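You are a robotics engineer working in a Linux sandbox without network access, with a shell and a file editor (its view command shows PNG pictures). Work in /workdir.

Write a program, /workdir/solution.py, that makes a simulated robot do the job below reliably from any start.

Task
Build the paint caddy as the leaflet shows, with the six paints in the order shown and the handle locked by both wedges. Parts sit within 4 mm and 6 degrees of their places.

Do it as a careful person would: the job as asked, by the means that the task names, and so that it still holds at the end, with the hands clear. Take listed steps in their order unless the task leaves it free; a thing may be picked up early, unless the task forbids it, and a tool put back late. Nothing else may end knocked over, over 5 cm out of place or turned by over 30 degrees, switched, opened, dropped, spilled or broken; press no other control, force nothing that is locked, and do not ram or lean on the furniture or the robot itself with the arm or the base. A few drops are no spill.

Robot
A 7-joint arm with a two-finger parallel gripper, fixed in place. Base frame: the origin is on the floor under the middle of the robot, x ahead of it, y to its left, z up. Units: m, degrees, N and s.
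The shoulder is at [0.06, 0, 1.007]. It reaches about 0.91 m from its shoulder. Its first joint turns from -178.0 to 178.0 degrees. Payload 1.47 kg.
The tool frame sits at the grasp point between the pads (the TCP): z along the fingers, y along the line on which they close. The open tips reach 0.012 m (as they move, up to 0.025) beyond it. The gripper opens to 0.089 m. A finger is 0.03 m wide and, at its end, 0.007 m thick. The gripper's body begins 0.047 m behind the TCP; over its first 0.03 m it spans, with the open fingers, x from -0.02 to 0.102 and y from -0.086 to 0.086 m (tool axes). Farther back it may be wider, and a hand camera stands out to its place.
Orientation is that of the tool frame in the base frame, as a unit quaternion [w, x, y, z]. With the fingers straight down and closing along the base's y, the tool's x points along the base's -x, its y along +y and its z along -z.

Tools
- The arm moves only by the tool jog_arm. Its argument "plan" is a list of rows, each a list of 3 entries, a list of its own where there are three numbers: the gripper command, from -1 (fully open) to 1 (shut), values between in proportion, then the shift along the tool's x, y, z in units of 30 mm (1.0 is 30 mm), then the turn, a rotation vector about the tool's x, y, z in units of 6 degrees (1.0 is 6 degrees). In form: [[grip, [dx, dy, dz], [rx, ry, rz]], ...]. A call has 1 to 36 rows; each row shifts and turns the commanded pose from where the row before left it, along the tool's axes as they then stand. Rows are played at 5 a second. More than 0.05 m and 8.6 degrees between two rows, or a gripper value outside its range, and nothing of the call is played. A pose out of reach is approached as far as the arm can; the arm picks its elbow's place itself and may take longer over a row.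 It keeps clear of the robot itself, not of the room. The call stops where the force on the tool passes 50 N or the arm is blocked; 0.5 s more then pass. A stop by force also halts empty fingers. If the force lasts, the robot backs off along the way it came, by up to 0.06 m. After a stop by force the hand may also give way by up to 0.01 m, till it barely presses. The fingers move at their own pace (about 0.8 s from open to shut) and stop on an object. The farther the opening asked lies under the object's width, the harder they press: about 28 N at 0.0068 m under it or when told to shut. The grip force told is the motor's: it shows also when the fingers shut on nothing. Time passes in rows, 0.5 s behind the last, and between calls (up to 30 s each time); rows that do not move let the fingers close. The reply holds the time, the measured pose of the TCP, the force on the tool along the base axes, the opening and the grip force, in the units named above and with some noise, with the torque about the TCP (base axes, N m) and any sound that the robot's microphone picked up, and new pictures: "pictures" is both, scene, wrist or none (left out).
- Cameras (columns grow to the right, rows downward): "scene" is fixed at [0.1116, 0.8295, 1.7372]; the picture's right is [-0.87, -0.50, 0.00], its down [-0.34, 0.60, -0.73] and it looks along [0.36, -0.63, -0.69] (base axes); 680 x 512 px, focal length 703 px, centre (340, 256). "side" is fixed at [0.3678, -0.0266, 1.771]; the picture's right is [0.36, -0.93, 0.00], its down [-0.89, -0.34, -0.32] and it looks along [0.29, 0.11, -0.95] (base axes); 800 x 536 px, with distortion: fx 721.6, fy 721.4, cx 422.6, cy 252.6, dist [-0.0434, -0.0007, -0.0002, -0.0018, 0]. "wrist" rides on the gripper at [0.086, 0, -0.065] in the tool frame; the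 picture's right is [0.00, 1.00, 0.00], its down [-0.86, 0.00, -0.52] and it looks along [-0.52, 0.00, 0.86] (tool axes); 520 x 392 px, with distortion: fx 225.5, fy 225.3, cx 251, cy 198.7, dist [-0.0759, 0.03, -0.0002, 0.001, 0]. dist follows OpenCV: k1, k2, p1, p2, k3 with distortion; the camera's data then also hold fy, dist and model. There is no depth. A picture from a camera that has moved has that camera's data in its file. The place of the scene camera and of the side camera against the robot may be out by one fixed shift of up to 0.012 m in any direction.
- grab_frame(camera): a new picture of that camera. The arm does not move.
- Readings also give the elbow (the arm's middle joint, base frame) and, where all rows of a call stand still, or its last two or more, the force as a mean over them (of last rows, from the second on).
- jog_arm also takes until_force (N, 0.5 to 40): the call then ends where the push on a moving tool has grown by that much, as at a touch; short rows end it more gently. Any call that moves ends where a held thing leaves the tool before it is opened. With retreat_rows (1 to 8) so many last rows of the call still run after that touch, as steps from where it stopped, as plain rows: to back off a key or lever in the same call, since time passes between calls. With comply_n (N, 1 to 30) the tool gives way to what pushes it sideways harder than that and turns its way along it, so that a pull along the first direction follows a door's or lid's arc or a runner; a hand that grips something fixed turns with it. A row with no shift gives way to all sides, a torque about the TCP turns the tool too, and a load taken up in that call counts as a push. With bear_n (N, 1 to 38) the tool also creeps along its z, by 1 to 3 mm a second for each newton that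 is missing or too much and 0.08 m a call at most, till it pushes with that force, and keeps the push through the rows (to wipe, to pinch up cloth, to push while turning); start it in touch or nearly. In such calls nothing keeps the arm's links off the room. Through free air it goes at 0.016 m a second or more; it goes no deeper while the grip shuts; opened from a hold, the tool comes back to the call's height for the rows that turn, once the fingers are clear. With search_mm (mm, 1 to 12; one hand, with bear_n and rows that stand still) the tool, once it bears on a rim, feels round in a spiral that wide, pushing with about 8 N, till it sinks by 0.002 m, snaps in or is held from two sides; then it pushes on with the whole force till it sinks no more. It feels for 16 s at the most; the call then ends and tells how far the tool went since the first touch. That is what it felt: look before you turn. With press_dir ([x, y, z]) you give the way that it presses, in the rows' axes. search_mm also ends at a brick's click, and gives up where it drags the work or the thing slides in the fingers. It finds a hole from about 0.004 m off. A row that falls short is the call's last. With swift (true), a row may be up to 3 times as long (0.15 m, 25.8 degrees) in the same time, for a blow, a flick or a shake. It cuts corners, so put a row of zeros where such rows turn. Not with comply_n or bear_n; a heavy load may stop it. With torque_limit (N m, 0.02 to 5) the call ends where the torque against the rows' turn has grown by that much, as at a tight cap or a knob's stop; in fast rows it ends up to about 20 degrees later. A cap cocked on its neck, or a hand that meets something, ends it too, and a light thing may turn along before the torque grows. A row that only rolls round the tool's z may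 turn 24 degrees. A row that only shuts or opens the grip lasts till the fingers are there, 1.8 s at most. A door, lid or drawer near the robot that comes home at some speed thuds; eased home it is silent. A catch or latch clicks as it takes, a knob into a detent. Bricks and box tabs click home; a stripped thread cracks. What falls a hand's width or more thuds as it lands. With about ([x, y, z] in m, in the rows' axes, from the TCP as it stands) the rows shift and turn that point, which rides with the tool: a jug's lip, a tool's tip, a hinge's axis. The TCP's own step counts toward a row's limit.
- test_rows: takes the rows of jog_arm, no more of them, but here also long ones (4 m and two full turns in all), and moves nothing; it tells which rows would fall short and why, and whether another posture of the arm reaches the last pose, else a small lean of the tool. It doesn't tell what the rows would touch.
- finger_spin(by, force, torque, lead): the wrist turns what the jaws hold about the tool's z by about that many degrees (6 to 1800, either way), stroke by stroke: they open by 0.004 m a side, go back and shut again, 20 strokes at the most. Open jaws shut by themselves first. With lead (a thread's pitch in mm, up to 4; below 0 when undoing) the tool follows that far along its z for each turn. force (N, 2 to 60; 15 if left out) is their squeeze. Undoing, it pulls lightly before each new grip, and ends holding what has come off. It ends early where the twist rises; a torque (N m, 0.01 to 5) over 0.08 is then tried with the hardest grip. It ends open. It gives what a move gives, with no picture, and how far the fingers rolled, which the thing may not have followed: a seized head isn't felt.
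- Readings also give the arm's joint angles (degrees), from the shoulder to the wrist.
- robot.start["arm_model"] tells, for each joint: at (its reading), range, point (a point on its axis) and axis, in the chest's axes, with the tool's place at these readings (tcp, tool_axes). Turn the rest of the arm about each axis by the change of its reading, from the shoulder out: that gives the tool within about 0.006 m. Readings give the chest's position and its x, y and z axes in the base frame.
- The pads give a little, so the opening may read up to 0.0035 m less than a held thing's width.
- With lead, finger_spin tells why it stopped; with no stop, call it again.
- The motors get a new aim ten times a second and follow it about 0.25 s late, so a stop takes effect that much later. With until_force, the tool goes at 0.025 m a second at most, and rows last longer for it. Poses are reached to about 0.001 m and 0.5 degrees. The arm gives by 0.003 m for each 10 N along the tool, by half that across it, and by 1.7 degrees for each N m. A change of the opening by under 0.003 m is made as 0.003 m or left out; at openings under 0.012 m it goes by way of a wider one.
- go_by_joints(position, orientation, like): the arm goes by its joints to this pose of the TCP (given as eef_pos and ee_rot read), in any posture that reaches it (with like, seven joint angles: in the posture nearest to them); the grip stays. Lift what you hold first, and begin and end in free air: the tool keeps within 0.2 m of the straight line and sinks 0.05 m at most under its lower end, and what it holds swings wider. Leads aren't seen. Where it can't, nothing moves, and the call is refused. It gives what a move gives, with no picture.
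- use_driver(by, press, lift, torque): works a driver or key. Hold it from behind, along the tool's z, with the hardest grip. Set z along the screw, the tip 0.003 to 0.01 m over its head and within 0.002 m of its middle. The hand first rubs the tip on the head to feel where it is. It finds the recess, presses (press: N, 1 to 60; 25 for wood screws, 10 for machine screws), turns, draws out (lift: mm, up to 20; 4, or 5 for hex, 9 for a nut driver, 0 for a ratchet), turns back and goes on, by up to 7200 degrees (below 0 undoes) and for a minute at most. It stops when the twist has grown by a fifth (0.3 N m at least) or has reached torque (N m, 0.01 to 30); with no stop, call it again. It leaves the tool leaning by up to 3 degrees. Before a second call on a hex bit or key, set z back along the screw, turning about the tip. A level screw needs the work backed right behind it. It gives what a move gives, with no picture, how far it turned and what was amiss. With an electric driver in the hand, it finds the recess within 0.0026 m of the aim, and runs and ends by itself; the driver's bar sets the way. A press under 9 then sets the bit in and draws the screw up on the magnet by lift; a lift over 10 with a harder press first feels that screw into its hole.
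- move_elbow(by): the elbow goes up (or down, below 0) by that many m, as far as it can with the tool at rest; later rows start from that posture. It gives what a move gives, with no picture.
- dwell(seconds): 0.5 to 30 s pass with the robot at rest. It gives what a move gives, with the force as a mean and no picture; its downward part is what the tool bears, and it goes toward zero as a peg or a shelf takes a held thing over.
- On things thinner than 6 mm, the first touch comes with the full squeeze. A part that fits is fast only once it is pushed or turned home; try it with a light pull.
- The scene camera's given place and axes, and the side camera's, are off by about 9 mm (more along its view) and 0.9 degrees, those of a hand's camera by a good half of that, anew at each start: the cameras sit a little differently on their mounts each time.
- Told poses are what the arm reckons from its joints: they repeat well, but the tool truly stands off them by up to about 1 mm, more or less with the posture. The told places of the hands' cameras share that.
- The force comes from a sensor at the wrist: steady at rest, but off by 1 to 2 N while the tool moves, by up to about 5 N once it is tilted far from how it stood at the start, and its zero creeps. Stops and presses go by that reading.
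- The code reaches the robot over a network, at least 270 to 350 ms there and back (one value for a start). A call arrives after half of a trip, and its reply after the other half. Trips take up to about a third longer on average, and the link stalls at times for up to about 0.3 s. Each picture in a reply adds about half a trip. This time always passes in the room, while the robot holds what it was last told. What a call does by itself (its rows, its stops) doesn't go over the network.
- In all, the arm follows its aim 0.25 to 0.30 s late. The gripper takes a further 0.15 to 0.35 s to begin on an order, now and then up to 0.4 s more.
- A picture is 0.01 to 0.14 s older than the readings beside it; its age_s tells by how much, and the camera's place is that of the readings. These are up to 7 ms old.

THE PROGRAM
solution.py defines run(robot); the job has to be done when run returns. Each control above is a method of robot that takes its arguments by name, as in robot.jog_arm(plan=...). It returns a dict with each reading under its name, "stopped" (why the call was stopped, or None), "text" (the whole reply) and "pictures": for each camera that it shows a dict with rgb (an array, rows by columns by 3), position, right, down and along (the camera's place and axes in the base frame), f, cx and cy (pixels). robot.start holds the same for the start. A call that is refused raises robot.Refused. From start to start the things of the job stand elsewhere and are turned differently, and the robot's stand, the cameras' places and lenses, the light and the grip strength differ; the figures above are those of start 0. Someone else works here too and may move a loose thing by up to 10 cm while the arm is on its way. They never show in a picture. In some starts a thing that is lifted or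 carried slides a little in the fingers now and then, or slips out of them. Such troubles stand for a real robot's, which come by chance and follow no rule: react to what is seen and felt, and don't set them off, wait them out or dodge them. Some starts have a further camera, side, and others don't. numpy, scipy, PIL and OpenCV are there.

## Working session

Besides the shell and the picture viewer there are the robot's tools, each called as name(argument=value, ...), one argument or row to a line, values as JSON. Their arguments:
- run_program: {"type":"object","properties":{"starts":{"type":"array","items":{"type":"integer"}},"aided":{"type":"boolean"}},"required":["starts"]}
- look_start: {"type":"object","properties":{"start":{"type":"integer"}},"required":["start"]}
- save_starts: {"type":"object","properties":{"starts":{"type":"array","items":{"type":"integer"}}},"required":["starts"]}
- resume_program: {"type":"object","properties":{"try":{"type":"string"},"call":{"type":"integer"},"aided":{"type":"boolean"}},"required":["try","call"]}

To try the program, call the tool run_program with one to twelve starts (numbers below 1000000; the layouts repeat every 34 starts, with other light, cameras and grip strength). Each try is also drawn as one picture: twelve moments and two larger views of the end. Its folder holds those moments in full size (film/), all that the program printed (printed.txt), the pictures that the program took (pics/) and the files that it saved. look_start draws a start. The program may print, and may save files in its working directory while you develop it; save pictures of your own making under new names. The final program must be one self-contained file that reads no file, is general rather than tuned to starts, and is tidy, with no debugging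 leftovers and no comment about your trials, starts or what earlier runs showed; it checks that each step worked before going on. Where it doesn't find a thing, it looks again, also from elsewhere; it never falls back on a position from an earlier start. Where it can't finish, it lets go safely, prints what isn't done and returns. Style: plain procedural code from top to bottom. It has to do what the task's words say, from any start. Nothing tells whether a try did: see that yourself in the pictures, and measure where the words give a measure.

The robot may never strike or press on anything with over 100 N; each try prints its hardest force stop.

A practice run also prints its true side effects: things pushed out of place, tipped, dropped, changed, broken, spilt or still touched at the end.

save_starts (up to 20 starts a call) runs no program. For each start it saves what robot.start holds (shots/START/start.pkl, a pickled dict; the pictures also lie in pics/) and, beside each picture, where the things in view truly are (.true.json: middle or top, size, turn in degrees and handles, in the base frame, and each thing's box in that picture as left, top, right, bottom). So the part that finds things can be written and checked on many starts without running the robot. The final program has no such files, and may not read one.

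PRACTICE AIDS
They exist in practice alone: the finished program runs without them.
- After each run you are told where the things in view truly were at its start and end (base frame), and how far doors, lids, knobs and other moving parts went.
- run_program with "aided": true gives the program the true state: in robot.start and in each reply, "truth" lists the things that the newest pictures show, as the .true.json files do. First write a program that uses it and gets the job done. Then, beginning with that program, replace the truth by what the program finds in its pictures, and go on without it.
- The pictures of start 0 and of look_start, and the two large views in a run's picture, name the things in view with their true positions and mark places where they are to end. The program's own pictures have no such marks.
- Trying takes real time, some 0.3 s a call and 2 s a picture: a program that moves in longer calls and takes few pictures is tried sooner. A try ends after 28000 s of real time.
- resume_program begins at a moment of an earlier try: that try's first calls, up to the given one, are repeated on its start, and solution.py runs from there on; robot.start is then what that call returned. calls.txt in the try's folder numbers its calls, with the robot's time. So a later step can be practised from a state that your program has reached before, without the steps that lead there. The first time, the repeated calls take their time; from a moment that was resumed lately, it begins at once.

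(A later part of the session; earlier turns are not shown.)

```bash
cd /workdir && cat src/c_move.py src/c_route.py
```

```text
# ---------------------------------------------------------------- moving

FLANGE, WRIST_OFFSET, STRETCH = 246.7, 76.0, 643.0
STILL = [0.0, 0.0, 0.0], [0.0, 0.0, 0.0]


def note(reply):
    """Keeps the readings of a reply, and notices when a held thing is gone."""
    w, x, y, z = reply['ee_rot']
    arm.tool = np.eye(4)
    arm.tool[:3, :3] = Rotation.from_quat([x, y, z, w]).as_matrix()
    arm.tool[:3, 3] = 1000 * np.array(reply['eef_pos'])
    arm.gap, arm.twist = 1000 * reply['finger_gap'], reply['wrist_torque'][2]
    if arm.held and (arm.gap < arm.width - 3.5 or 'left the tool' in (reply['stopped'] or '')):
        arm.aim, arm.held.lost = arm.tool, True
        leave(arm.held)
        raise Trouble('it slipped out of the fingers')
    return reply


def held_at(thing):
    return arm.tool @ thing.hold


def leave(thing):
    """From now on the thing no longer rides with the tool."""
    thing.pose, thing.hold, thing.views, arm.held = held_at(thing), None, [], None


def bearing(tool):
    """The azimuth of the tool from the shoulder."""
    return np.degrees(np.arctan2(*(tool[:3, 3] - arm.shoulder)[1::-1]))


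def attitude(tool):
    """How the hand leans, as a rotation vector's x and y, and the azimuth of its camera."""
    axis = np.cross([0, 0, -1], tool[:3, 2])
    lean = axis / max(norm(axis), 1e-9) * slant(-tool[:3, 2])
    plumb = pose(0, 0, 0, *-lean) @ tool
    side = np.degrees(np.arctan2(plumb[1, 0], plumb[0, 0]))
    return np.r_[lean[:2], (side - bearing(tool) + 180) % 360 - 180 + bearing(tool)]


def reaches(tool):
    """Whether the wrist joint stays near enough to the shoulder."""
    back = arm.shoulder - apply(tool, [0, 0, -FLANGE])
    axial = back @ tool[:3, 2]
    return np.hypot(axial, norm(back - axial * tool[:3, 2]) - WRIST_OFFSET) <= STRETCH


def within_reach(tool, pivot=None, axis=None):
    """The tool pose, tipped about the pivot toward the shoulder as little as its reach needs."""
    pivot = tool[:3, 3] if pivot is None else pivot
    if axis is None:
        axis = np.cross(pivot - arm.shoulder, [0, 0, 1])
    for angle in np.arange(0, 40, 0.2):
        tipped = about(pivot, *(axis / norm(axis) * angle)) @ tool
        if reaches(tipped):
            return tipped
    raise Trouble('a place is out of reach')


def stations(start, goal, step):
    """Poses on the straight way to the goal, at most `step` mm and step / 2 degrees apart."""
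    way = between(start, goal)
    count = max(1, norm(way[:3]) / step, norm(way[3:]) / min(step / 2, 8))
    count = int(np.ceil(count))
    return [start @ pose(*(way * k / count)) for k in range(1, count + 1)]


def move(*goals, step=35.0, **options):
    """Moves the tool through the poses, `step` mm a row. Tells whether nothing stopped it."""
    path = [arm.aim]
    for goal in goals:
        path += stations(path[-1], goal, step)
    for first in range(0, len(path) - 1, 36):
        piece = path[first:first + 37]
        rows = [between(a, b) for a, b in zip(piece, piece[1:])]
        plan = [[arm.grip, (row[:3] / 30).tolist(), (row[3:] / 6).tolist()] for row in rows]
        reply = note(arm.robot.jog_arm(plan=plan, **options))
        arm.aim = piece[-1]
        if 'commanded pose now lies' in (reply['stopped'] or ''):
            passed = [p for a, b in zip(piece, piece[1:]) for p in stations(a, b, step / 8)]
            arm.aim = min(passed, key=lambda p: apart(p, arm.tool))
            return False
        if reply['stopped'] or 'out of reach' in reply['text'] or apart(arm.aim, arm.tool) > 25:
            arm.aim = arm.tool
            return False
    return True


def travel(*goals, step=35.0):
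    """A move through free air."""
    if not move(*goals, step=step):
        raise Trouble('the arm was stopped on its way')


def swing_to(goal):
    """Goes to a pose high over the work by the joints, into the posture with the elbow up."""
    azimuth, side = bearing(goal), attitude(goal)[2]
    x, y, z, w = Rotation.from_matrix(goal[:3, :3]).as_quat()
    try:
        reply = note(arm.robot.go_by_joints(position=(goal[:3, 3] / 1000).tolist(),
                                            orientation=[w, x, y, z],
                                            like=[azimuth, 10, 0, 100, 0, 75, azimuth - side]))
    except arm.robot.Refused:
        travel(goal)
        return
    arm.aim = arm.tool if reply['stopped'] else goal
    if reply['stopped']:
        raise Trouble('the arm was stopped on its way')


def set_gap(gap):
    """Opens or shuts the fingers; at 0 they squeeze what is between them."""
    arm.grip = float(np.clip(1 - gap / 44.4, -1, 1))
    note(arm.robot.jog_arm(plan=[[arm.grip, *STILL]]))


def look():
    """Lets the arm settle and takes a picture with the wrist camera."""
    picture = note(arm.robot.jog_arm(plan=[[arm.grip, *STILL]], pictures='wrist'))['pictures']['wrist']
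    told = np.eye(4)
    told[:3, :3] = np.array([picture['right'], picture['down'], picture['along']]).T
    told[:3, 3] = 1000 * np.array(picture['position'])
    # The camera's axes are told more finely than the tool's, so the tool's are taken from them.
    arm.mounts.append(between(arm.tool, told))
    mount = pose(*np.mean(arm.mounts, axis=0))
    arm.tool[:3, :3] = Rotation.from_matrix(told[:3, :3] @ mount[:3, :3].T).as_matrix()
    arm.aim = arm.aim @ pose(*between(arm.aim, arm.tool) / 2)
    if arm.lens is None:
        arm.lens = mount
    image = cv2.GaussianBlur(np.asarray(picture['rgb'], np.float32), (0, 0), 0.6)
    return SimpleNamespace(
        image=image, light=np.percentile(image.max(axis=2), 85) / 255,
        tool=arm.tool.copy(), gap=arm.gap, dist=picture.get('dist', np.zeros(5)),
        focal=np.array([picture['f'], picture.get('fy', picture['f'])]),
        centre=np.array([picture['cx'], picture['cy']]) - 0.5)


# ---------------------------------------------------------------- keeping clear

CELL, REACH_OF_MAP = 1.5, 400    # the height map's cell, and half its width in cells


def cells_of(points):
    return tuple(np.clip(np.round(points[:, :2] / CELL).astype(int) + REACH_OF_MAP,
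                         0, 2 * REACH_OF_MAP).T)


def relief(skip=None, margin=1):
    """A map of the heights over the board, with every thing widened by `margin` cells."""
    heights = np.full((2 * REACH_OF_MAP + 1,) * 2, -9, np.float32)
    skins = [apply(inv(board.pose) @ thing.pose, thing.shape.skin) for thing in THINGS
             if thing is not skip and thing.pose is not None and thing.hold is None and not thing.lost]
    for skin in skins + [LEAFLET]:
        np.maximum.at(heights, cells_of(skin), skin[:, 2])
    return cv2.dilate(heights, np.ones((2 * margin + 1,) * 2, np.uint8))


def clearances(heights, place, skin):
    """How high each point of a body at that pose is over the height map."""
    points = apply(inv(board.pose) @ place, skin)
    return points[:, 2] - heights[cells_of(points)]


def headroom(heights, place, skin):
    return clearances(heights, place, skin).min()


@cache
def hand_skin(gap, rim=0.0):
    boxes = hand_boxes(gap, rim)
    return np.vstack([skin_of(boxes[:4], 4), skin_of(boxes[4:], 8)])


def can_pose(tool):
    """Whether the arm can put the hand like this, with its wrist joints short of their ends."""
    lean = slant(-tool[:3, 2])
    return (lean < 82 and reaches(tool) and reaches(pose(z=20) @ tool)
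            and abs(attitude(tool)[2] - bearing(tool)) < 165 - lean / 2)


def lowest_flight(heights, xs, ys, underside):
    """For a body whose origin is over the grid of xs and ys: the least height that clears the map."""
    step = xs[1] - xs[0]
    shifts = np.round(underside[:, :2] / step).astype(int)
    margin = np.abs(shifts).max()
    low = np.full((2 * margin + 1,) * 2, np.inf)
    np.minimum.at(low, tuple((shifts + margin).T), underside[:, 2])
    wide = [line[0] + step * np.arange(-margin, len(line) + margin) for line in (xs, ys)]
    grid = np.stack(np.meshgrid(*wide, indexing='ij'), axis=-1)
    ground = heights[cells_of(grid.reshape(-1, 2))].reshape(grid.shape[:2])
    flight = np.full((len(xs), len(ys)), -np.inf)
    for i, j in np.argwhere(low < 190):
        np.maximum(flight, ground[i:i + len(xs), j:j + len(ys)] - low[i, j], out=flight)
    return flight


def cheapest_path(flight, toll, first, last):
    """Through a stack of grids, one for each attitude of the hand. Gives the nodes' indices."""
    number = np.arange(flight.size).reshape(flight.shape)
    whole, head, tail = slice(None), slice(None, -1), slice(1, None)
    links = [((whole, head, whole), (whole, tail, whole), 3), ((whole, whole, head), (whole, whole, tail), 3),
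             ((whole, head, head), (whole, tail, tail), 4.2), ((whole, head, tail), (whole, tail, head), 4.2),
             ((head, whole, whole), (tail, whole, whole), 9)]
    costs = [length * (toll[a] + toll[b]) + 4 * abs(flight[a] - flight[b]) for a, b, length in links]
    ends = [np.concatenate([number[link[k]].ravel() for link in links]) for k in (0, 1)]
    graph = coo_matrix((np.concatenate([cost.ravel() for cost in costs]), ends), (flight.size,) * 2)
    onward = dijkstra(graph, directed=False, indices=number[last], return_predecessors=True)[1]
    path = [number[first]]
    while path[-1] != number[last]:
        path.append(onward[path[-1]])
    return np.unravel_index(path, flight.shape)


def low_way(thing, goal, clearance):
    """Poses that take the held thing to over the goal by a way that keeps it low and over the board,
    so that a fall does the least harm."""
    hold = thing.hold @ pose(*thing.shape.middle)
    tools = arm.aim, goal @ inv(thing.hold)
    begin, end = (apply(inv(board.pose), (tool @ hold)[:3, 3]) for tool in tools)
    ends = [attitude(tool) for tool in tools]
    turns = []
    for rx, ry, side in np.linspace(*ends, 2 + int(norm(ends[1] - ends[0]) / 12)):
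        turn = inv(board.pose) @ pose(rx=rx, ry=ry) @ hand(side=side) @ hold
        turns.append(pose(*-turn[:3, 3]) @ turn)
    xs, ys = (end[k] + 3 * np.arange((min(begin[k], end[k]) - end[k]) // 3 - 45,
                                     (max(begin[k], end[k]) - end[k]) // 3 + more)
              for k, more in ((0, 20), (1, 45)))
    heights = relief(margin=2).clip(0)
    flight = np.array([lowest_flight(heights, xs, ys, np.vstack([
        apply(turn, thing.shape.skin - thing.shape.middle) - [0, 0, clearance],
        apply(turn @ inv(hold), hand_skin(round(arm.gap), 3)) - [0, 0, 5]])) for turn in turns])
    nodes = [(k, np.abs(xs - point[0]).argmin(), np.abs(ys - point[1]).argmin())
             for k, point in ((0, begin), (len(turns) - 1, end))]
    # Where it begins and ends, the thing may well be closer to something than the map's margin.
    for (k, i, j), point in zip(nodes, (begin, end)):
        near = flight[k, i - 2:i + 3, j - 2:j + 3]
        near[:] = np.minimum(near, max(near.min(), point[2]))
    berth = np.array([cv2.dilate(layer, np.ones((7, 7), np.uint8)) for layer in flight])
    toll = 1 + (flight + berth / 2 - 1.5 * flight.min(axis=(1, 2), keepdims=True)) / 20
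    # The rims of the board and the strip behind the caddy are bad places for a fall.
    toll += (np.abs(xs + 20) - 85).clip(0)[:, None] / 6 + (np.abs(ys) - 345).clip(0) / 6
    k, i, j = cheapest_path(flight, toll, *nodes)
    z = maximum_filter1d(flight[k, i, j], 5)
    z[-3:] = np.maximum(z[-3:], end[2])
    places = [pose(begin[0], begin[1], z[0]) @ turns[0]] + [
        pose(xs[i[n]], ys[j[n]], z[n]) @ turns[k[n]] for n in [*range(2, len(z) - 1, 2), -1]]
    return [board.pose @ place @ pose(*-thing.shape.middle) for place in places]
```

```bash
cd /workdir && cat src/d_find.py
```

```text
# ---------------------------------------------------------------- finding a thing that lies anyhow

def clues(view, colour, cast):
    """Numbers for each pixel: nine whose quadratic form tells how well a direction in space fits
    the edge there, the edge's strength, whether the pixel has that colour, and a one."""
    image = cv2.GaussianBlur(view.image, (0, 0), 1.0)
    down, right = np.gradient(image, axis=(0, 1))
    v, u = np.indices(image.shape[:2])
    x, y = ((np.dstack([u, v]) - view.centre) / view.focal).transpose(2, 0, 1)[..., None]
    normal = np.stack([right, down, -right * x - down * y], axis=-1) @ camera(view)[:3, :3].T
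    tensor = (normal.swapaxes(2, 3) @ normal).reshape(*u.shape, 9)
    strength = tensor[..., ::4].sum(axis=2, keepdims=True)
    edge = np.dstack([strength * np.eye(3).ravel() - 4 * tensor, strength]) / (strength + 60)
    return np.dstack([edge, tinted(view, view.image, colour, cast), np.ones(u.shape)]).astype(np.float32)


def evidence(thing, views, ticks):
    """The views' clues, averaged for each cell of a grid in the free space over the board."""
    grid = np.stack(np.meshgrid(*ticks, indexing='ij'), axis=-1)
    points = grid.reshape(-1, 3)
    clear = points[:, 2] - relief()[cells_of(points)]
    inner = ((points > points[0]) & (points < points[-1])).all(axis=1)
    free = np.flatnonzero(inner & (clear > 1.5) & (clear < max(np.ptp(thing.shape.skin) + 10, 125)))
    coarse = grid[::3, ::3, ::3]
    parent = tuple(np.array(np.unravel_index(free, grid.shape[:3])) // 3)
    places = apply(board.pose, points[free])
    total = np.zeros((len(points), 12), np.float32)
    # The wood of the parts is only a little yellower than that of the board.
    shade = colour_of(board, views) if thing.colour == 'wood' else None
    cast = 0 if shade is None else shade[0] - 36
    for view in views:
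        seen = in_sight(view, apply(board.pose, coarse.reshape(-1, 3) + [0, 0, 7]))
        seen = seen.reshape(coarse.shape[:3])[parent]
        u, v = np.round(pixels(view, apply(inv(camera(view)), places[seen]))).astype(int).T
        height, width = view.image.shape[:2]
        total[free[seen]] += clues(view, thing.colour, cast)[v.clip(0, height - 1), u.clip(0, width - 1)]
    total /= np.maximum(total[:, 11:], 3)
    return points, total


def likely_poses(thing, views, x, y, count=12):
    """The poses near a place on the board that suit the evidence best, found by random search."""
    random = np.random.default_rng(len(thing.views))
    ticks = [np.arange(x - 180, x + 180, 3), np.arange(y - 180, y + 180, 3), np.arange(-6, 200, 3)]
    sizes = [len(line) for line in ticks]
    points, field = evidence(thing, views, ticks)
    edges = edges_from(thing.shape, np.array([0, 200, 200]))
    edges = edges[random.permutation(len(edges))] - np.r_[thing.shape.middle, 0, 0, 0]
    face = random.permutation(thing.shape.face)[:12] - thing.shape.middle

    def field_at(turns, shifts, own):
        cells = np.round((own @ turns.swapaxes(1, 2) + shifts[:, None] - points[0]) / 3).astype(int)
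        return field[np.ravel_multi_index(cells.transpose(2, 0, 1), sizes, mode='clip')]

    def score(turns, shifts, few):
        along = edges[:few, 3:] @ turns.swapaxes(1, 2)
        square = (along[..., :, None] * along[..., None, :]).reshape(len(turns), -1, 9)
        agreement = (field_at(turns, shifts, edges[:few, :3])[..., :9] * square).sum(axis=2)
        tint = field_at(turns, shifts, face)[..., 10].mean(axis=1)
        return (agreement.clip(0) ** 2).mean(axis=1) * (tint + (0.5 if thing.colour == 'wood' else 0.1))

    def frames(directions):
        side = np.cross(directions, random.normal(size=directions.shape))
        side /= norm(side, axis=1, keepdims=True)
        return np.stack([directions, side, np.cross(directions, side)], axis=-1)

    # Each guess lays one of the shape's edges along an edge on which the views agree.
    strong = np.flatnonzero(field[:, 9] > 0.3)
    if not len(strong):
        return []
    values, vectors = np.linalg.eigh(field[strong, :9].reshape(-1, 3, 3).astype(float))
    weight = values[:, 2].clip(1e-3) ** 5 * (field[strong, 10] + 0.1)
    guesses = []
    for _ in range(8):
        cell = random.choice(len(strong), 10000, p=weight / weight.sum())
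        edge = random.choice(edges, 10000)
        along = vectors[cell, :, 2] * random.choice([-1, 1], (10000, 1))
        turns = frames(along) @ frames(edge[:, 3:]).swapaxes(1, 2)
        shifts = points[strong[cell]] - (turns @ edge[:, :3, None])[..., 0]
        best = np.argsort(-score(turns, shifts, 40))[:60]
        guesses.append((turns[best], shifts[best]))
    turns, shifts = (np.concatenate(items) for items in zip(*guesses))
    scores, extent = score(turns, shifts, 100), np.ptp(thing.shape.skin, axis=0)
    for size in np.geomspace(12, 1, 150):
        spin = random.normal(size=shifts.shape) * size * 2 / (extent.sum() - extent)
        step = random.normal(size=shifts.shape) * size * extent / extent.max()
        moved = (turns @ Rotation.from_rotvec(spin * random.random(shifts.shape) ** 2).as_matrix(),
                 shifts + (turns @ step[..., None])[..., 0] * random.random((len(turns), 1)) ** 2
                 + random.normal(size=shifts.shape) * 0.7)
        new = score(*moved, 100)
        better = new > scores
        turns[better], shifts[better], scores[better] = moved[0][better], moved[1][better], new[better]
    found = []
    for k in np.argsort(-scores):
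        place = pose(*shifts[k])
        place[:3, :3] = turns[k]
        place = board.pose @ place @ pose(*-thing.shape.middle)
        if all(apart(other @ twin, place) > 14 for other in found for twin in thing.shape.twins):
            found.append(place)
        if len(found) == count:
            break
    return found


def spot(thing, views, x, y, least):
    """Looks in the views for a lost thing near a place on the board. Tells whether it is found."""
    last, heights, found = thing.pose, relief(), []
    guesses = [last, base.pose @ thing.seat] + likely_poses(thing, views, x, y)
    thing.lost = False
    for thing.pose in guesses:
        fit([thing], views, FALLEN, (4, 3, 3, 2, 1.5, 1.5))
        if is_seen(thing, views, least) and headroom(heights, thing.pose, thing.shape.skin) < 6:
            shown = sum(len(visible_edges(view, thing)) for view in views)
            found.append((support(thing, views) * shown ** 0.3, thing.pose))
    thing.pose = max(found, key=lambda pair: pair[0])[1] if found else last
    thing.lost, thing.views = not found, views
    return bool(found)


def settle(thing):
    """Tells which way up a thing that was spotted lies, and whether it stands level."""
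    twins = thing.shape.twins
    if thing.shape is PANEL and thing.colour == 'pink':
        probe, place, shown = thing.pose, thing.pose, -1
        thing.shape = HEART
        for thing.pose in (probe, probe @ twins[-1]):
            if support(thing, thing.views) > shown:
                place, shown = thing.pose, support(thing, thing.views)
        thing.shape, thing.pose, twins = PANEL, place, twins[:1]
    thing.pose = max((thing.pose @ twin for twin in twins), key=lambda place: place[2, 2] + place[2, 0] / 9)
    height = between(board.pose, thing.pose)[2]
    ground = height - headroom(relief(thing, 0), thing.pose, thing.shape.skin)
    rests = [0, thing.seat[2, 3], ground] if thing.rack is None else [0, thing.rack[2, 3], thing.seat[2, 3], ground]
    rests = sorted((rest for rest in rests if abs(rest - height) < 2.5), key=lambda rest: abs(rest - height))
    thing.height = rests[0] if rests and slant(thing.pose[:3, 2]) < 3 else None
    if thing.height is not None:
        measure(thing, thing.views)


# ---------------------------------------------------------------- looking about

def overhead(tool):
    """The tool pose, at a height at which the whole hand clears everything."""
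    lowest = apply(tool, hand_skin(round(arm.gap)))[:, 2].min()
    return within_reach(pose(z=board.pose[2, 3] + 228 - lowest) @ tool)


def way_up(tool):
    """Two poses that lead from this one to high over it. A hand that leans far rights itself on the way."""
    top = overhead(tool if slant(-tool[:3, 2]) < 40 else hand(*tool[:3, 3], attitude(tool)[2]))
    heights = relief()
    for height in range(0, 200, 20):
        raised = within_reach(pose(z=min(height, overhead(tool)[2, 3] - tool[2, 3])) @ tool)
        if all(headroom(heights, passed, hand_skin(88)) > 25 for passed in stations(raised, top, 20)):
            break
    return raised, top


def rise():
    """Backs off and goes up until the hand clears everything."""
    if overhead(arm.aim)[2, 3] > arm.aim[2, 3] + 15:
        move(within_reach(arm.aim @ pose(z=-35)), step=8)
        raised, top = way_up(arm.aim)
        if not move(raised, top):    # a joint may be at its end
            move(overhead(arm.aim), until_force=10)
            swing_to(top)


def look_from(x, y, side, lean, height=250):
    """A view from over this place on the board, with the hand leaning toward the camera's side."""
    swing_to(within_reach(board.pose @ hand(x, y, height, side) @ pose(ry=lean)))
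    return look()


def look_round(x, y):
    """Views of a place on the board from all sides and from above."""
    views = [look_from(min(x - 30, 60), y, 0, 28)]
    for side in (-135, -65, 0, 65, 135):
        out = 65 * np.exp(1j * np.radians(side))
        views.append(look_from(min(x + out.real, 90), y + out.imag, side, 5))
    return views


def is_seen(thing, views, least=0.55):
    return support(thing, views) > least and has_its_colour(thing, views)


def find(thing, views, least=0.55):
    """Looks in the views for a thing close to where it was. Tells whether it is found."""
    last = thing.pose
    if thing.height is None:    # it has just been spotted; the fingers will tell if it is gone
        fit([thing], thing.views + 2 * views, FALLEN)
        return True
    measure(thing, views)
    near, score = thing.pose, support(thing, views)
    if score < 0.8:
        turns = (0,) if thing.shape is PAINT else (-2, 0, 2)
        thing.pose = candidates(thing.shape, views, last, 8, turns, 0.7, lowest=5)[0][1]
        measure(thing, views)
        if support(thing, views) < max(score + 0.15, 0.5):
            thing.pose = near
    return is_seen(thing, views, least)


def follow_board(views):
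    """If the board has been moved, finds it again and moves all that is on it along."""
    before = board.pose
    fit([board], views, (5, 5, 0.7, 1e-3, 1e-3, 1), (6, 4, 3, 2, 1.5))
    if support(board, views) < 0.5:
        board.pose = candidates(BOARD, views, before, 130, range(-40, 41, 2), 3, lowest=5)[0][1]
        fit([board], views, (20, 20, 0.1, 1e-3, 1e-3, 3), (10, 7, 5, 3, 2, 1.5))
        if support(board, views) < 0.65:
            board.pose = before
    for thing in THINGS[1:]:
        if thing.pose is not None:
            thing.pose = board.pose @ inv(before) @ thing.pose


def whereabouts(thing):
    """The x and y of the thing's middle on the board."""
    return apply(inv(board.pose) @ thing.pose, thing.shape.middle)[:2]


def check_neighbours(thing, views):
    """Finds the loose parts again that a thing has knocked as it fell."""
    for other in STEPS:
        if other is thing or other.done or other.lost:
            continue
        if norm(whereabouts(other) - whereabouts(thing)) < 200 and support(other, views) < 0.5:
            other.lost = True
            if spot(other, views, *whereabouts(other), 0.63):
                settle(other)
            other.lost = False


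def search(thing):
    """Looks for a lost thing: first round where it was last, then all over the board."""
    rise()
    set_gap(88)
    x, y = whereabouts(thing)
    for x, y, least in ((x, y, 0.63), (x + 25, y - 25, 0.58), (-20, -280, 0.63), (-20, 0, 0.63),
                        (-20, 280, 0.63), (x - 25, y + 25, 0.45)):
        views = look_round(x, y)
        follow_board(views)
        refit(views)
        if spot(thing, views, x, y, least):
            settle(thing)
            check_neighbours(thing, views)
            return
    raise Trouble('it is not to be seen')


def refit(views):
    """Measures the caddy afresh, as it can slide in its jig. The deck, once on, shows that best."""
    before = base.pose
    if deck.done:
        find(deck, views)
        base.pose = deck.pose
        measure(base, views, (0.5, 0.5, 0.3, 1e-3, 1e-3, 0.15))
    else:
        find(base, views)
    for thing in STEPS:
        if thing.done and thing is not deck:
            thing.pose = base.pose @ inv(before) @ thing.pose
    if handle.done:
        carried = handle.pose
        measure(handle, views, (0.5, 2, 0.4, 1e-3, 1e-3, 0.2))
        if support(handle, views) < 0.45:
            handle.pose = carried


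def find_kit():
    """Finds the work board with its racks from high over the table. Gives the views."""
    travel(within_reach(pose(z=200 + arm.shoulder[2] - arm.aim[2, 3]) @ arm.aim))
    low = SimpleNamespace(edges=KIT.edges[KIT.edges[:, 2] < 65])
    for middle in (50, -250, 350):
        views = []
        for y in (middle - 110, middle + 110):
            swing_to(within_reach(hand(*arm.shoulder + [390, y, 200]) @ pose(ry=30)))
            views.append(look())
        score, guess = max((candidates(low, views, pose(620, middle, z), (260, 320),
                                       range(-20, 21, 2), 4)[0] for z in range(690, 811, 10)),
                           key=lambda candidate: candidate[0])
        if score > 0.4:
            board.pose = guess
            return views
    raise Trouble('the work board is not to be seen')


def survey():
    """Finds all parts, and with them how the camera truly sits on the hand."""
    views = find_kit()
    lens_spread = (6, 6, 6, 0.6, 0.6, 0.6)
    board.shape = KIT
    for place in ((-40, 0, 0, 35, 300), (30, 0, 0, 0), (-20, 60, 90, 0), (-20, 170, 90, 35),
                  (-20, 220, 90, -20), (-20, -60, -90, 0), (-20, -170, -90, 35),
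                  (-20, -220, -90, -20)):
        views.append(look_from(*place))
        fit([board], views, (20, 20, 20, 0.001, 0.001, 3), (10, 7, 5, 3), lens_spread)
    board.shape = BOARD
    for thing in RACKED:
        thing.pose = board.pose @ thing.rack
    fit([board] + RACKED, views, (3, 3, 1, 0.02, 0.02, 1), lens_spread=lens_spread)
    if not is_seen(base, views):
        raise Trouble('the base is not to be seen in its jig')
    bottles = []
    for _, guess in candidates(PAINT, views, board.pose, (260, 480), cell=1.5, count=8):
        bottle = part('bottle', PAINT, None)
        bottle.pose = guess
        fit([bottle], views)
        if support(bottle, views) > 0.55:
            bottles.append((bottle.pose, colour_of(bottle, views)[0]))
    gaps = np.array([[hue_gap(hue, paint.colour) for _, hue in bottles] for paint in paints])
    for row, column in zip(*linear_sum_assignment(gaps)):
        if gaps[row, column] < 40:
            paints[row].pose = bottles[column][0]
    for thing in STEPS:
        if thing.pose is None:
            thing.pose, thing.lost = board.pose.copy(), True
        elif not is_seen(thing, views, 0.45):
            thing.lost = True
```

```bash
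cd /workdir && cat src/e_take.py
```

```text
# ---------------------------------------------------------------- grasps

def grasp(tool, width, opening, cost=0.0, slack=pose()):
    """tool: the hand's pose on the part. slack: how the part gives way as the fingers shut."""
    return SimpleNamespace(tool=tool, width=width, opening=opening, cost=cost, slack=slack)


def fits(heights, tool, way):
    """Whether the hand can stand there, open and shut, without touching the height map."""
    return can_pose(tool) and all(headroom(heights, tool, hand_skin(round(gap))) > 0.4
                                  for gap in (way.opening, way.width))


def strikes(thing, tool):
    """How often the hand has been sent to about this pose in vain."""
    return sum(np.abs((tool - old)[:3] * [100, 100, 100, 1]).max() < 25 for old in thing.tried)


def way_in():
    """The base's frame, turned so that the handle comes in along y from the side nearer the robot."""
    return base.pose @ pose(rz=0 if board.pose[1, 3] > arm.shoulder[1] else 180)


def in_window(along, pitch=0.0, yaw=0.0):
    """The handle's pose with its axis through the first window and its middle so far beyond it."""
    return way_in() @ pose(0, -90.5, 157, rx=pitch, rz=-yaw) @ pose(0, along, -6)


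def usual_grasp(thing, place):
    """The grasp with which a part that stands at this place is put in. It lets the hand and its
    camera pass the posts, and leans as far as the arm's reach needs."""
    if thing.shape is PANEL:
        return grasp(hand(0, 0 if thing.seat[0, 3] else -23, 44, 90), 6, 26)
    if thing.shape is PAINT:
        return grasp(hand(z=104, side=-90 * np.sign(thing.seat[1, 3])), 25.5, 46)
    for lean in range(25):
        if thing.shape is DECK:      # in two holes, across the corner
            tool = about((0, 27, 3), ry=-lean) @ hand(0, 27, 15 + max(lean - 3, 0) * 0.6, 41)
            way, farthest = grasp(tool, 49, 66), pose(z=20) @ place
        elif thing.shape is HANDLE:  # behind the middle, so that it goes in until it balances
            tool = pose(0, -25 - lean / 3, 6, rx=-lean) @ hand(z=12 + lean / 4, side=-90)
            way, farthest = grasp(tool, 18, 36), pose(z=20) @ in_window(-135)
        else:                        # by the faces of the head
            tool = pose(z=39.5 + lean / 4, ry=-lean) @ hand(z=25)
            way, farthest = grasp(tool, 6, 24), base.pose @ thing.seat @ pose(z=55)
        if reaches(farthest @ tool):
            break
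    return way


def equal_poses(thing, place):
    """The poses in which the part is as good as in this one. The hearts have to stay upright."""
    return [place @ twin for twin in thing.shape.twins if thing.colour != 'pink' or twin[2, 2] > 0]


def ready_pose(thing, place, heights):
    """Of the poses equal to this one, the best for the usual grasp; None if the hand cannot."""
    wanted = way_in() if thing is handle else base.pose
    for same in sorted(equal_poses(thing, place), key=lambda same: norm(between(wanted, same)[3:])):
        way = usual_grasp(thing, same)
        if same[2, 2] > 0 and strikes(thing, same @ way.tool) < 3 and fits(heights, same @ way.tool, way):
            return same
    return None


def grasps_at(frame, width, depths, leans, opening=None):
    """Grasps across the frame's y from its z side, with the pads reaching `depth` past its origin."""
    ways = []
    for depth, lean, side in product(depths, leans, (0, 180)):
        angle = np.radians(lean)
        tips = frame @ pose(-11 * np.sin(2 * angle), 0, 15.5 * abs(np.sin(angle)) - depth, ry=lean)
        ways.append(grasp(tips @ hand(z=fingertip(width), side=side), width, opening or width + 16,
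                          abs(frame[1, 3]) / 3 + abs(lean) / 5 + 100 / depth))
    return ways


def other_grasps(form):
    """The grasps by which a part can be picked up when it lies anyhow."""
    ways, sideways = [], pose(ry=90) @ pose(rz=90)
    if form is PANEL:
        for y in (0, 25, 50, 68, 84):
            ways += grasps_at(pose(3, y, 25.1) @ sideways, 50, (3.5, 5, 9), (-20, 0, 20), 64)
            for way, tip in product(grasps_at(pose(0, y, 50.2, rz=90), 6, (10, 16, 22), range(-45, 46, 15)),
                                    range(-24, 25, 4)):
                ways.append(grasp(way.tool, 6, 22 + 1.6 * abs(tip), way.cost + 4 * abs(tip),
                                  about((0, 0, 3), ry=tip)))
    elif form is DECK:
        for x, y, turn, width in ((0, 27, 41, 49), (0, 27, -41, 49), (23.5, 27, 0, 31.4),
                                  (0, 0, 90, 24.4), (0, 54, 90, 24.4)):    # in two holes
            for depth, leans in ((5, (0,)), (11, (-12, -6, 0, 6, 12))):
                ways += grasps_at(pose(x, y, 6, rz=turn), width, (depth,), leans, width + 15)
        for edge in ([pose(55, y, 3) @ sideways for y in (0, 27, 75)]
                     + [pose(x, y, 3, rx=-90) for x, y in ((0, 85.5), (39, 95))]):
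            ways += grasps_at(edge, 6, (12, 20), range(-60, 61, 15))
    elif form is PAINT:
        ways += grasps_at(pose(z=100), 25.5, (10, 19), (0, 20, 40))
        for z, width in ((14, 34), (35, 34), (55, 34), (88, 25.5)):
            ways += grasps_at(pose(z=z, ry=90), width, (7, 13), range(-60, 46, 15), width + 13)
    elif form is HANDLE:
        for y in (0, 25, 50, 75):
            ways += grasps_at(pose(0, y, 12, rz=90), 18, (7, 10.5, 15), (-25, 0, 25))
            ways += grasps_at(pose(9, y, 6) @ sideways, 12, (10, 15), (-25, 0, 25))
    else:
        for turn in range(0, 151, 15):
            ways += grasps_at(pose(z=42, ry=turn) @ pose(z=11), 6, (13, 17), (0,))
        ways += grasps_at(pose(0, 3, 42, rx=-90) @ pose(rz=90), 22, (3.5, 4.8, 9), range(-60, 61, 15))
    return [grasp(twin @ way.tool, way.width, way.opening, way.cost, twin @ way.slack @ inv(twin))
            for way in ways for twin in form.twins]


# ---------------------------------------------------------------- taking, carrying, putting down

# Sideways steps, in mm, for the tries at an opening.
TRIES = 0.7 * np.array([(0, 0), (0, 0), (1, 0), (-1, 0), (0, 1), (0, -1), (1, 1), (-1, -1),
                        (1, -1), (-1, 1), (2, 0), (-2, 0), (0, 2), (0, -2)])


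def come_down(tool, gap):
    """Brings the hand to a pose just over the work, with the fingers so far open."""
    raised, top = way_up(tool)
    rise()
    swing_to(top)
    set_gap(gap)
    travel(raised, tool)


def take(thing, way):
    """Brings the hand round a thing, checking by eye twice, and shuts it."""
    def tool(back=0):
        return within_reach(thing.pose @ way.slack @ way.tool @ pose(z=-back))

    thing.tried.append(tool())
    come_down(tool(70), way.opening)
    thing.lost = not find(thing, [look()], 0.45)
    if thing.lost:
        raise Trouble('it is not where it was')
    travel(tool(40))
    thing.lost = not move(tool(), step=3, until_force=4)
    if thing.lost:
        raise Trouble('the hand does not get round it')
    before = thing.pose
    if not find(thing, [look()], 0.38):
        thing.pose = before
    travel(tool())
    off = between(arm.aim, arm.tool) * [1, 0, 1, 0, 1, 0]
    set_gap(0)
    if not -3 < arm.gap - way.width < (10 if thing.shape is PAINT else 3):    # by cap or shoulder
        set_gap(way.opening)
        thing.lost = True
        raise Trouble('the fingers have missed it')
    thing.hold = inv(arm.aim @ pose(*off)) @ thing.pose @ way.slack
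    arm.held, arm.width, arm.first_hold = thing, arm.gap, thing.hold
    thing.tried.pop()


def let_go(thing, room):
    """Opens the fingers by `room`."""
    leave(thing)
    set_gap(arm.width + room)


def carry(thing, *places, pivot=None, step=10.0, force=7):
    """Moves the held thing through these poses, tipped where the reach needs that, until it meets
    that force. Tells whether it got through."""
    goals = [within_reach(place @ inv(thing.hold), place[:3, 3] if pivot is None else pivot)
             for place in places]
    return move(*goals, step=step, until_force=force)


def lift(thing, height):
    """Draws the held thing straight up."""
    carry(thing, pose(z=height) @ held_at(thing), step=4, force=15)


def carry_low(thing, goal):
    """Takes the held thing to over the goal."""
    places = low_way(thing, goal, 26 if thing.shape is PAINT else 19)
    if not carry(thing, *places):
        lift(thing, 12)
        check_hold(thing, look())
        raise Trouble('it met something on its way')


def check_hold(thing, view):
    """Measures how the thing sits in the fingers. Gives how far it has slid and turned in them."""
    down = -view.tool[2, :3] * [1, 0, 1]
    fit([thing], [view], HELD)
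    best, score = thing.hold, support(thing, [view]) + 0.1
    turns = (0,) if thing.shape is WEDGE else (0, 3, -3, 8, -8, 15, -15, 24, -24)
    for turn, slide in product(turns, range(0, 25, 3)):
        doubt = abs(turn) / 200 + (0 if turn == 0 else 0.2 if thing.shape is PAINT else 0.06)
        if score + doubt < 0.95:
            thing.hold = pose(*slide * down) @ about(PADS[:3, 3], ry=turn) @ arm.first_hold
            fit([thing], [view], TURNED if turn else SLID)
            rating = support(thing, [view]) - doubt
            if rating > max(score, 0.5):
                best, score = thing.hold, rating
    thing.hold = best
    if is_long(thing) and norm((best - arm.first_hold)[:3, 3]) > 3:
        find_ends(thing, [view])
    change = between(PADS, thing.hold @ inv(arm.first_hold) @ PADS)
    return norm(change[:3]), norm(change[3:])


def insist_on_hold(thing, view):
    """Measures the hold. A panel is seen edge on, so after a long slide that is not sure enough."""
    slid, turned = check_hold(thing, view)
    if turned > 5 or (slid > 8 and is_long(thing)):
        raise Trouble('it has moved in the fingers')


def lower_into(thing, seat, mouth, inside):
    """Lowers the thing into the opening whose rim it meets `mouth` mm over its seat, until it is
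    only `inside` mm over it. seat gives that pose from a view. Gives the seat and where the rim is."""
    for dx, dy in TRIES if thing.shape is PANEL else -TRIES[:, ::-1] * np.sign(thing.seat[1, 3] + 1):
        view = look()
        insist_on_hold(thing, view)
        place = seat(view)
        line = place @ pose(dx, dy)
        rim = apply(line, [0, 0, mouth])
        over = line @ pose(z=max(between(line, held_at(thing))[2], mouth + 4))
        if carry(thing, over, line @ pose(z=mouth + 3), pivot=rim, step=2, force=3):
            carry(thing, line @ pose(z=inside), pivot=rim, step=1, force=3)
        height = between(line, held_at(thing))[2]
        if height < inside + 3:
            return place, rim
        lift(thing, max(mouth + 8 - height, 6))
        if height > mouth + 9:
            break
    raise Trouble('it does not go in')


def press_home(thing, place, pivot, force):
    """Lowers the thing until it bears. Where the hand has to tip for its reach, a panel binds
    half way down its grooves; it slides the rest of the way when it is let go."""
    for _ in range(3):
        if carry(thing, place @ pose(z=4), pivot=pivot, step=3, force=force + 4):
            carry(thing, place @ pose(z=-8), pivot=pivot, step=1, force=force)
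        tipped = thing.shape is PANEL and slant(held_at(thing)[:3, 2]) > 1
        if between(place, held_at(thing))[2] < (35 if tipped else 9):
            return
    raise Trouble('it does not go home')


def bare_places(thing, *turns):
    """Poses near the thing in which it would rest, turned like this, on a bare part of the board."""
    heights, skin, places = relief(thing, 6), thing.shape.skin[::7], []
    here = between(board.pose, thing.pose if thing.hold is None else held_at(thing))
    for turn, x, y in product(turns, range(-120, 100, 15), range(-336, 337, 14)):
        place = pose(x, y, -apply(turn, thing.shape.skin[::2])[:, 2].min()) @ turn
        if (np.abs(apply(place, skin)[:, :2]) < (135, 365)).all():
            if headroom(heights, board.pose @ place, skin) > -0.5:
                places.append((np.hypot(x - here[0], y - here[1]) + x / 2, board.pose @ place))
    return [place for _, place in sorted(places, key=lambda pair: pair[0])]


def resting_places(thing):
    """Lists of poses to put a thing down in: first those from which it can be put in as usual,
    then those from which it can be taken in a better way."""
    heights = relief(thing, 3)
    if thing.shape is PANEL or thing.shape is PAINT:
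        places = (place for place in bare_places(thing, pose())
                  if ready_pose(thing, place, heights) is not None)
        yield list(islice(places, 0, 16, 2))
    else:
        yield [board.pose @ thing.rack]
    if thing.shape is PANEL:    # flat on the end walls, where the fingers get round its top edge
        yield [base.pose @ pose(-26, 0, 63, ry=-90)]
        yield [deck.pose @ pose(z=9, rz=turn) @ pose(ry=-90) for turn in (0, 180)]    # more room
        yield bare_places(thing, *(pose(ry=angle) for angle in (-50, -35, 35, 50)))[:60:3]    # to fall flat
    elif thing is deck or thing is handle:    # slanted over its rack, onto which it falls flat
        corner = thing.shape.skin.max(axis=0)
        places = [board.pose @ thing.rack @ about(corner * (x, y, 0), rx=-angle * y, ry=angle * x)
                  for angle in (15, 25, 35, 45) for x, y in ((1, 0), (-1, 0), (0, 1), (0, -1))]
        yield [pose(z=-headroom(relief(thing, 0), place, thing.shape.skin)) @ place for place in places]
    else:    # lying, with room for the hand to come slanted from the top end
        ways = [way for way in other_grasps(thing.shape) if -0.8 < way.tool[2, 2] < -0.6]
        places = bare_places(thing, *(pose(rz=turn) @ pose(rx=90) for turn in range(0, 360, 45)))
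        places = (place for place in places[::3] if any(
            fits(heights, place @ way.tool, way) for way in ways if (place @ way.tool)[2, 2] < -0.7))
        yield list(islice(places, 0, 40, 2))


def strain(tool):
    """The cost of a pose of the hand: for its lean, and for a wrist close to the robot's body."""
    wrist = apply(tool, [0, 0, -FLANGE - 70]) - arm.shoulder
    return slant(-tool[:3, 2]) ** 2 / 100 + max(240 - norm(wrist[:2]), 0) / 3


def plan_putting(thing, ways):
    """The best of these grasps, each with the tool's pose at the start, and a place to go with it.
    None if there is no such pair."""
    for places in resting_places(thing):
        options = []
        for (way, start), place in product(ways, places):
            for same in equal_poses(thing, place):
                end = same @ way.tool
                if end[2, 2] < -0.1 and strikes(thing, end) < 2:
                    turned = slant(start[:3, :3].T @ end[:3, 2]) + slant([0, 0, start[:3, 0] @ end[:3, 0]])
                    cost = strain(start) + strain(end) + turned / 15
                    cost += way.cost + 50 * strikes(thing, end) + norm(end[:3, 3] - start[:3, 3]) / 15
                    options.append((cost, way, same))
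        options.sort(key=lambda option: option[0])
        for heights in (relief(thing, 4), relief(thing, 1)):
            for _, way, place in options[:6000]:
                if fits(heights, place @ way.tool, way):
                    return way, place
    return None


def put_at(thing, place):
    """Puts the held thing down there. Unless it then stands level, it has to be looked for."""
    def stand(view):
        follow_board([view])
        return min(equal_poses(thing, board.pose @ thing.rack), key=lambda same: apart(same, place))

    level_there = slant(place[:3, 2]) < 3 or slant(place[:3, 2]) > 177
    thing.tried.append(place @ inv(thing.hold))
    carry_low(thing, pose(z=12) @ place)
    if thing.shape is WEDGE and level_there:
        place = lower_into(thing, stand, 24, 11)[0]
    carry(thing, pose(z=-12) @ place, step=1.2, force=3)
    let_go(thing, 14)
    thing.tried.pop()
    thing.pose = max(equal_poses(thing, place), key=lambda same: same[2, 2])
    thing.height, thing.lost = between(board.pose, thing.pose)[2], not level_there
    move(within_reach(arm.aim @ pose(z=-35)), step=4)


def put_down(thing):
    """Finds a place for the held thing and puts it there."""
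    way = grasp(inv(thing.hold), arm.width, arm.width + 14)
    plan = plan_putting(thing, [(way, arm.aim)])
    if plan is None:
        raise Trouble('there is no place to put it down')
    put_at(thing, plan[1])


def roomier_steps(thing):
    """Steps along the board for which the thing has a free way, best first: by the number of
    grasps that there is room for after them."""
    bare, tight, steps = relief(thing, 0), relief(thing, 1), []
    ways = [(way, thing.pose @ way.slack @ way.tool) for way in other_grasps(thing.shape)]
    ways = [(way, tool) for way, tool in ways if tool[2, 2] < -0.8]

    def buried(step):
        return (clearances(bare, pose(*step) @ thing.pose, thing.shape.skin) < -2).mean()

    own = np.degrees(np.angle(thing.pose[:2, 2 if thing.shape is PAINT else 1] @ [1, 1j]))
    for azimuth in np.r_[0:360:30, own, own + 180]:
        for length in range(6, 91, 6):
            step = apply(pose(rz=azimuth), [length, 0, 0])
            if buried(step) > buried([0]) + 0.002 or norm(rolling(thing, step)) > 13:
                break
            if length < 20 or length % 18 == 0:
                room = sum(fits(tight, pose(*step) @ tool, way) for way, tool in ways)
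                astray = norm(whereabouts(thing) + step[:2] - (-50, 0)) / 500
                steps.append((room ** 0.5 - length / 100 - astray, azimuth, step))
    return [(azimuth, step) for _, azimuth, step in sorted(steps, key=lambda item: -item[0])]


def rolling(thing, step):
    """The part of a step that a thing makes by rolling; the finger on it has to go that much more."""
    axis = thing.pose[:3, 2]
    return step - axis * (step @ axis) if thing.shape is PAINT else 0 * step


def drag(thing):
    """Bears on a thing with the shut fingers and draws it to where the hand has more room."""
    middle, skin = apply(thing.pose, thing.shape.middle), apply(thing.pose, thing.shape.skin)
    top = skin[norm(skin[:, :2] - middle[:2], axis=1) < 15, 2].max()
    heights, shut = relief(thing, 2), grasp(None, 0, 0)
    leans = [(0, 0)] + [(a * x, a * y) for a in (12, 25) for x, y in ((0, -1), (0, 1), (1, 0), (-1, 0))]
    for (azimuth, step), lean, side in product(roomier_steps(thing), leans, (0, 180, 90, -90)):
        tool = pose(*middle[:2], top, *lean) @ hand(z=fingertip(0), side=azimuth + side)
        stroke = step + rolling(thing, step)
        if all(fits(heights, pose(*stroke * share) @ tool, shut) for share in np.linspace(0, 1, 5)):
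            come_down(pose(z=20) @ tool, 0)
            move(pose(z=-10) @ tool, step=1.5, until_force=3)
            move(arm.aim, arm.aim, pose(*stroke) @ arm.aim, step=3, bear_n=4)
            arm.aim = arm.tool
            move(pose(z=20) @ arm.aim, step=2)
            thing.pose = pose(*step) @ thing.pose
            return


def move_neighbour(thing):
    """Puts the nearest standing paint farther from the thing. Tells whether there was one."""
    def distance(place):
        return norm(place[:2, 3] - apply(thing.pose, thing.shape.middle)[:2])

    for other in sorted(paints, key=lambda paint: distance(paint.pose)):
        if other is thing or other.height != 0 or distance(other.pose) > 115:
            continue
        start, heights = ready_pose(other, other.pose, relief(other)), relief(other, 3)
        places = (ready_pose(other, place, heights) for place in bare_places(other, pose())
                  if distance(place) > 170)
        place = next((place for place in places if place is not None), None)
        if start is not None and place is not None:
            other.pose = start
            take(other, usual_grasp(other, start))
            put_at(other, place)
            return True
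    return False


def square_deck():
    """A deck that has fallen with a notch round a post binds on it. Turns it square to the post."""
    place = inv(base.pose) @ held_at(deck)
    across = place[:3, 0] * np.sign(place[0, 0])
    for x, y, z in apply(place, [(0, -90, 3), (0, 90, 3)]):
        if abs(x) < 6 and 75 < abs(y) < 105 and 66 < z < 178 and across[0] > 0.9:
            turn = np.degrees(np.cross(across, [1, 0, 0]))
            carry(deck, base.pose @ about((x, y, z), *turn) @ place, step=2)
            lift(deck, 185 - z)


def stand_up(thing):
    """Takes a thing by any grasp that the hand has room for, and puts it down in a better pose."""
    maps, with_it, ways = [relief(thing, margin) for margin in (0, 1, 4)], relief(), []
    for wide in other_grasps(thing.shape):
        tool = thing.pose @ wide.slack @ wide.tool
        if tool[2, 2] < -0.1 and strikes(thing, tool) < 2:
            narrow = grasp(wide.tool, wide.width, wide.opening - 7, wide.cost, wide.slack)
            for way, heights, cost in ((wide, maps[2], 0), (wide, maps[1], 25), (narrow, maps[0], 70)):
                if fits(heights, tool, way) and fits(with_it, tool @ pose(z=-45), way):
                    way.cost += cost + 50 * strikes(thing, tool)
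                    ways.append((way, tool))
                    break
    plan = plan_putting(thing, sorted(ways, key=lambda pair: pair[0].cost)[:150])
    if plan is None:
        if move_neighbour(thing):
            return
        drag(thing)
        thing.lost = True
        raise Trouble('there is no room to take it')
    way, place = plan
    take(thing, way)
    thing.tried.append(arm.aim)    # if it should lie here again, this grasp was no good
    if thing is deck:
        square_deck()
    move(within_reach(pose(z=5) @ arm.aim @ pose(z=-10)), step=2, until_force=10)
    put_at(thing, place)
```

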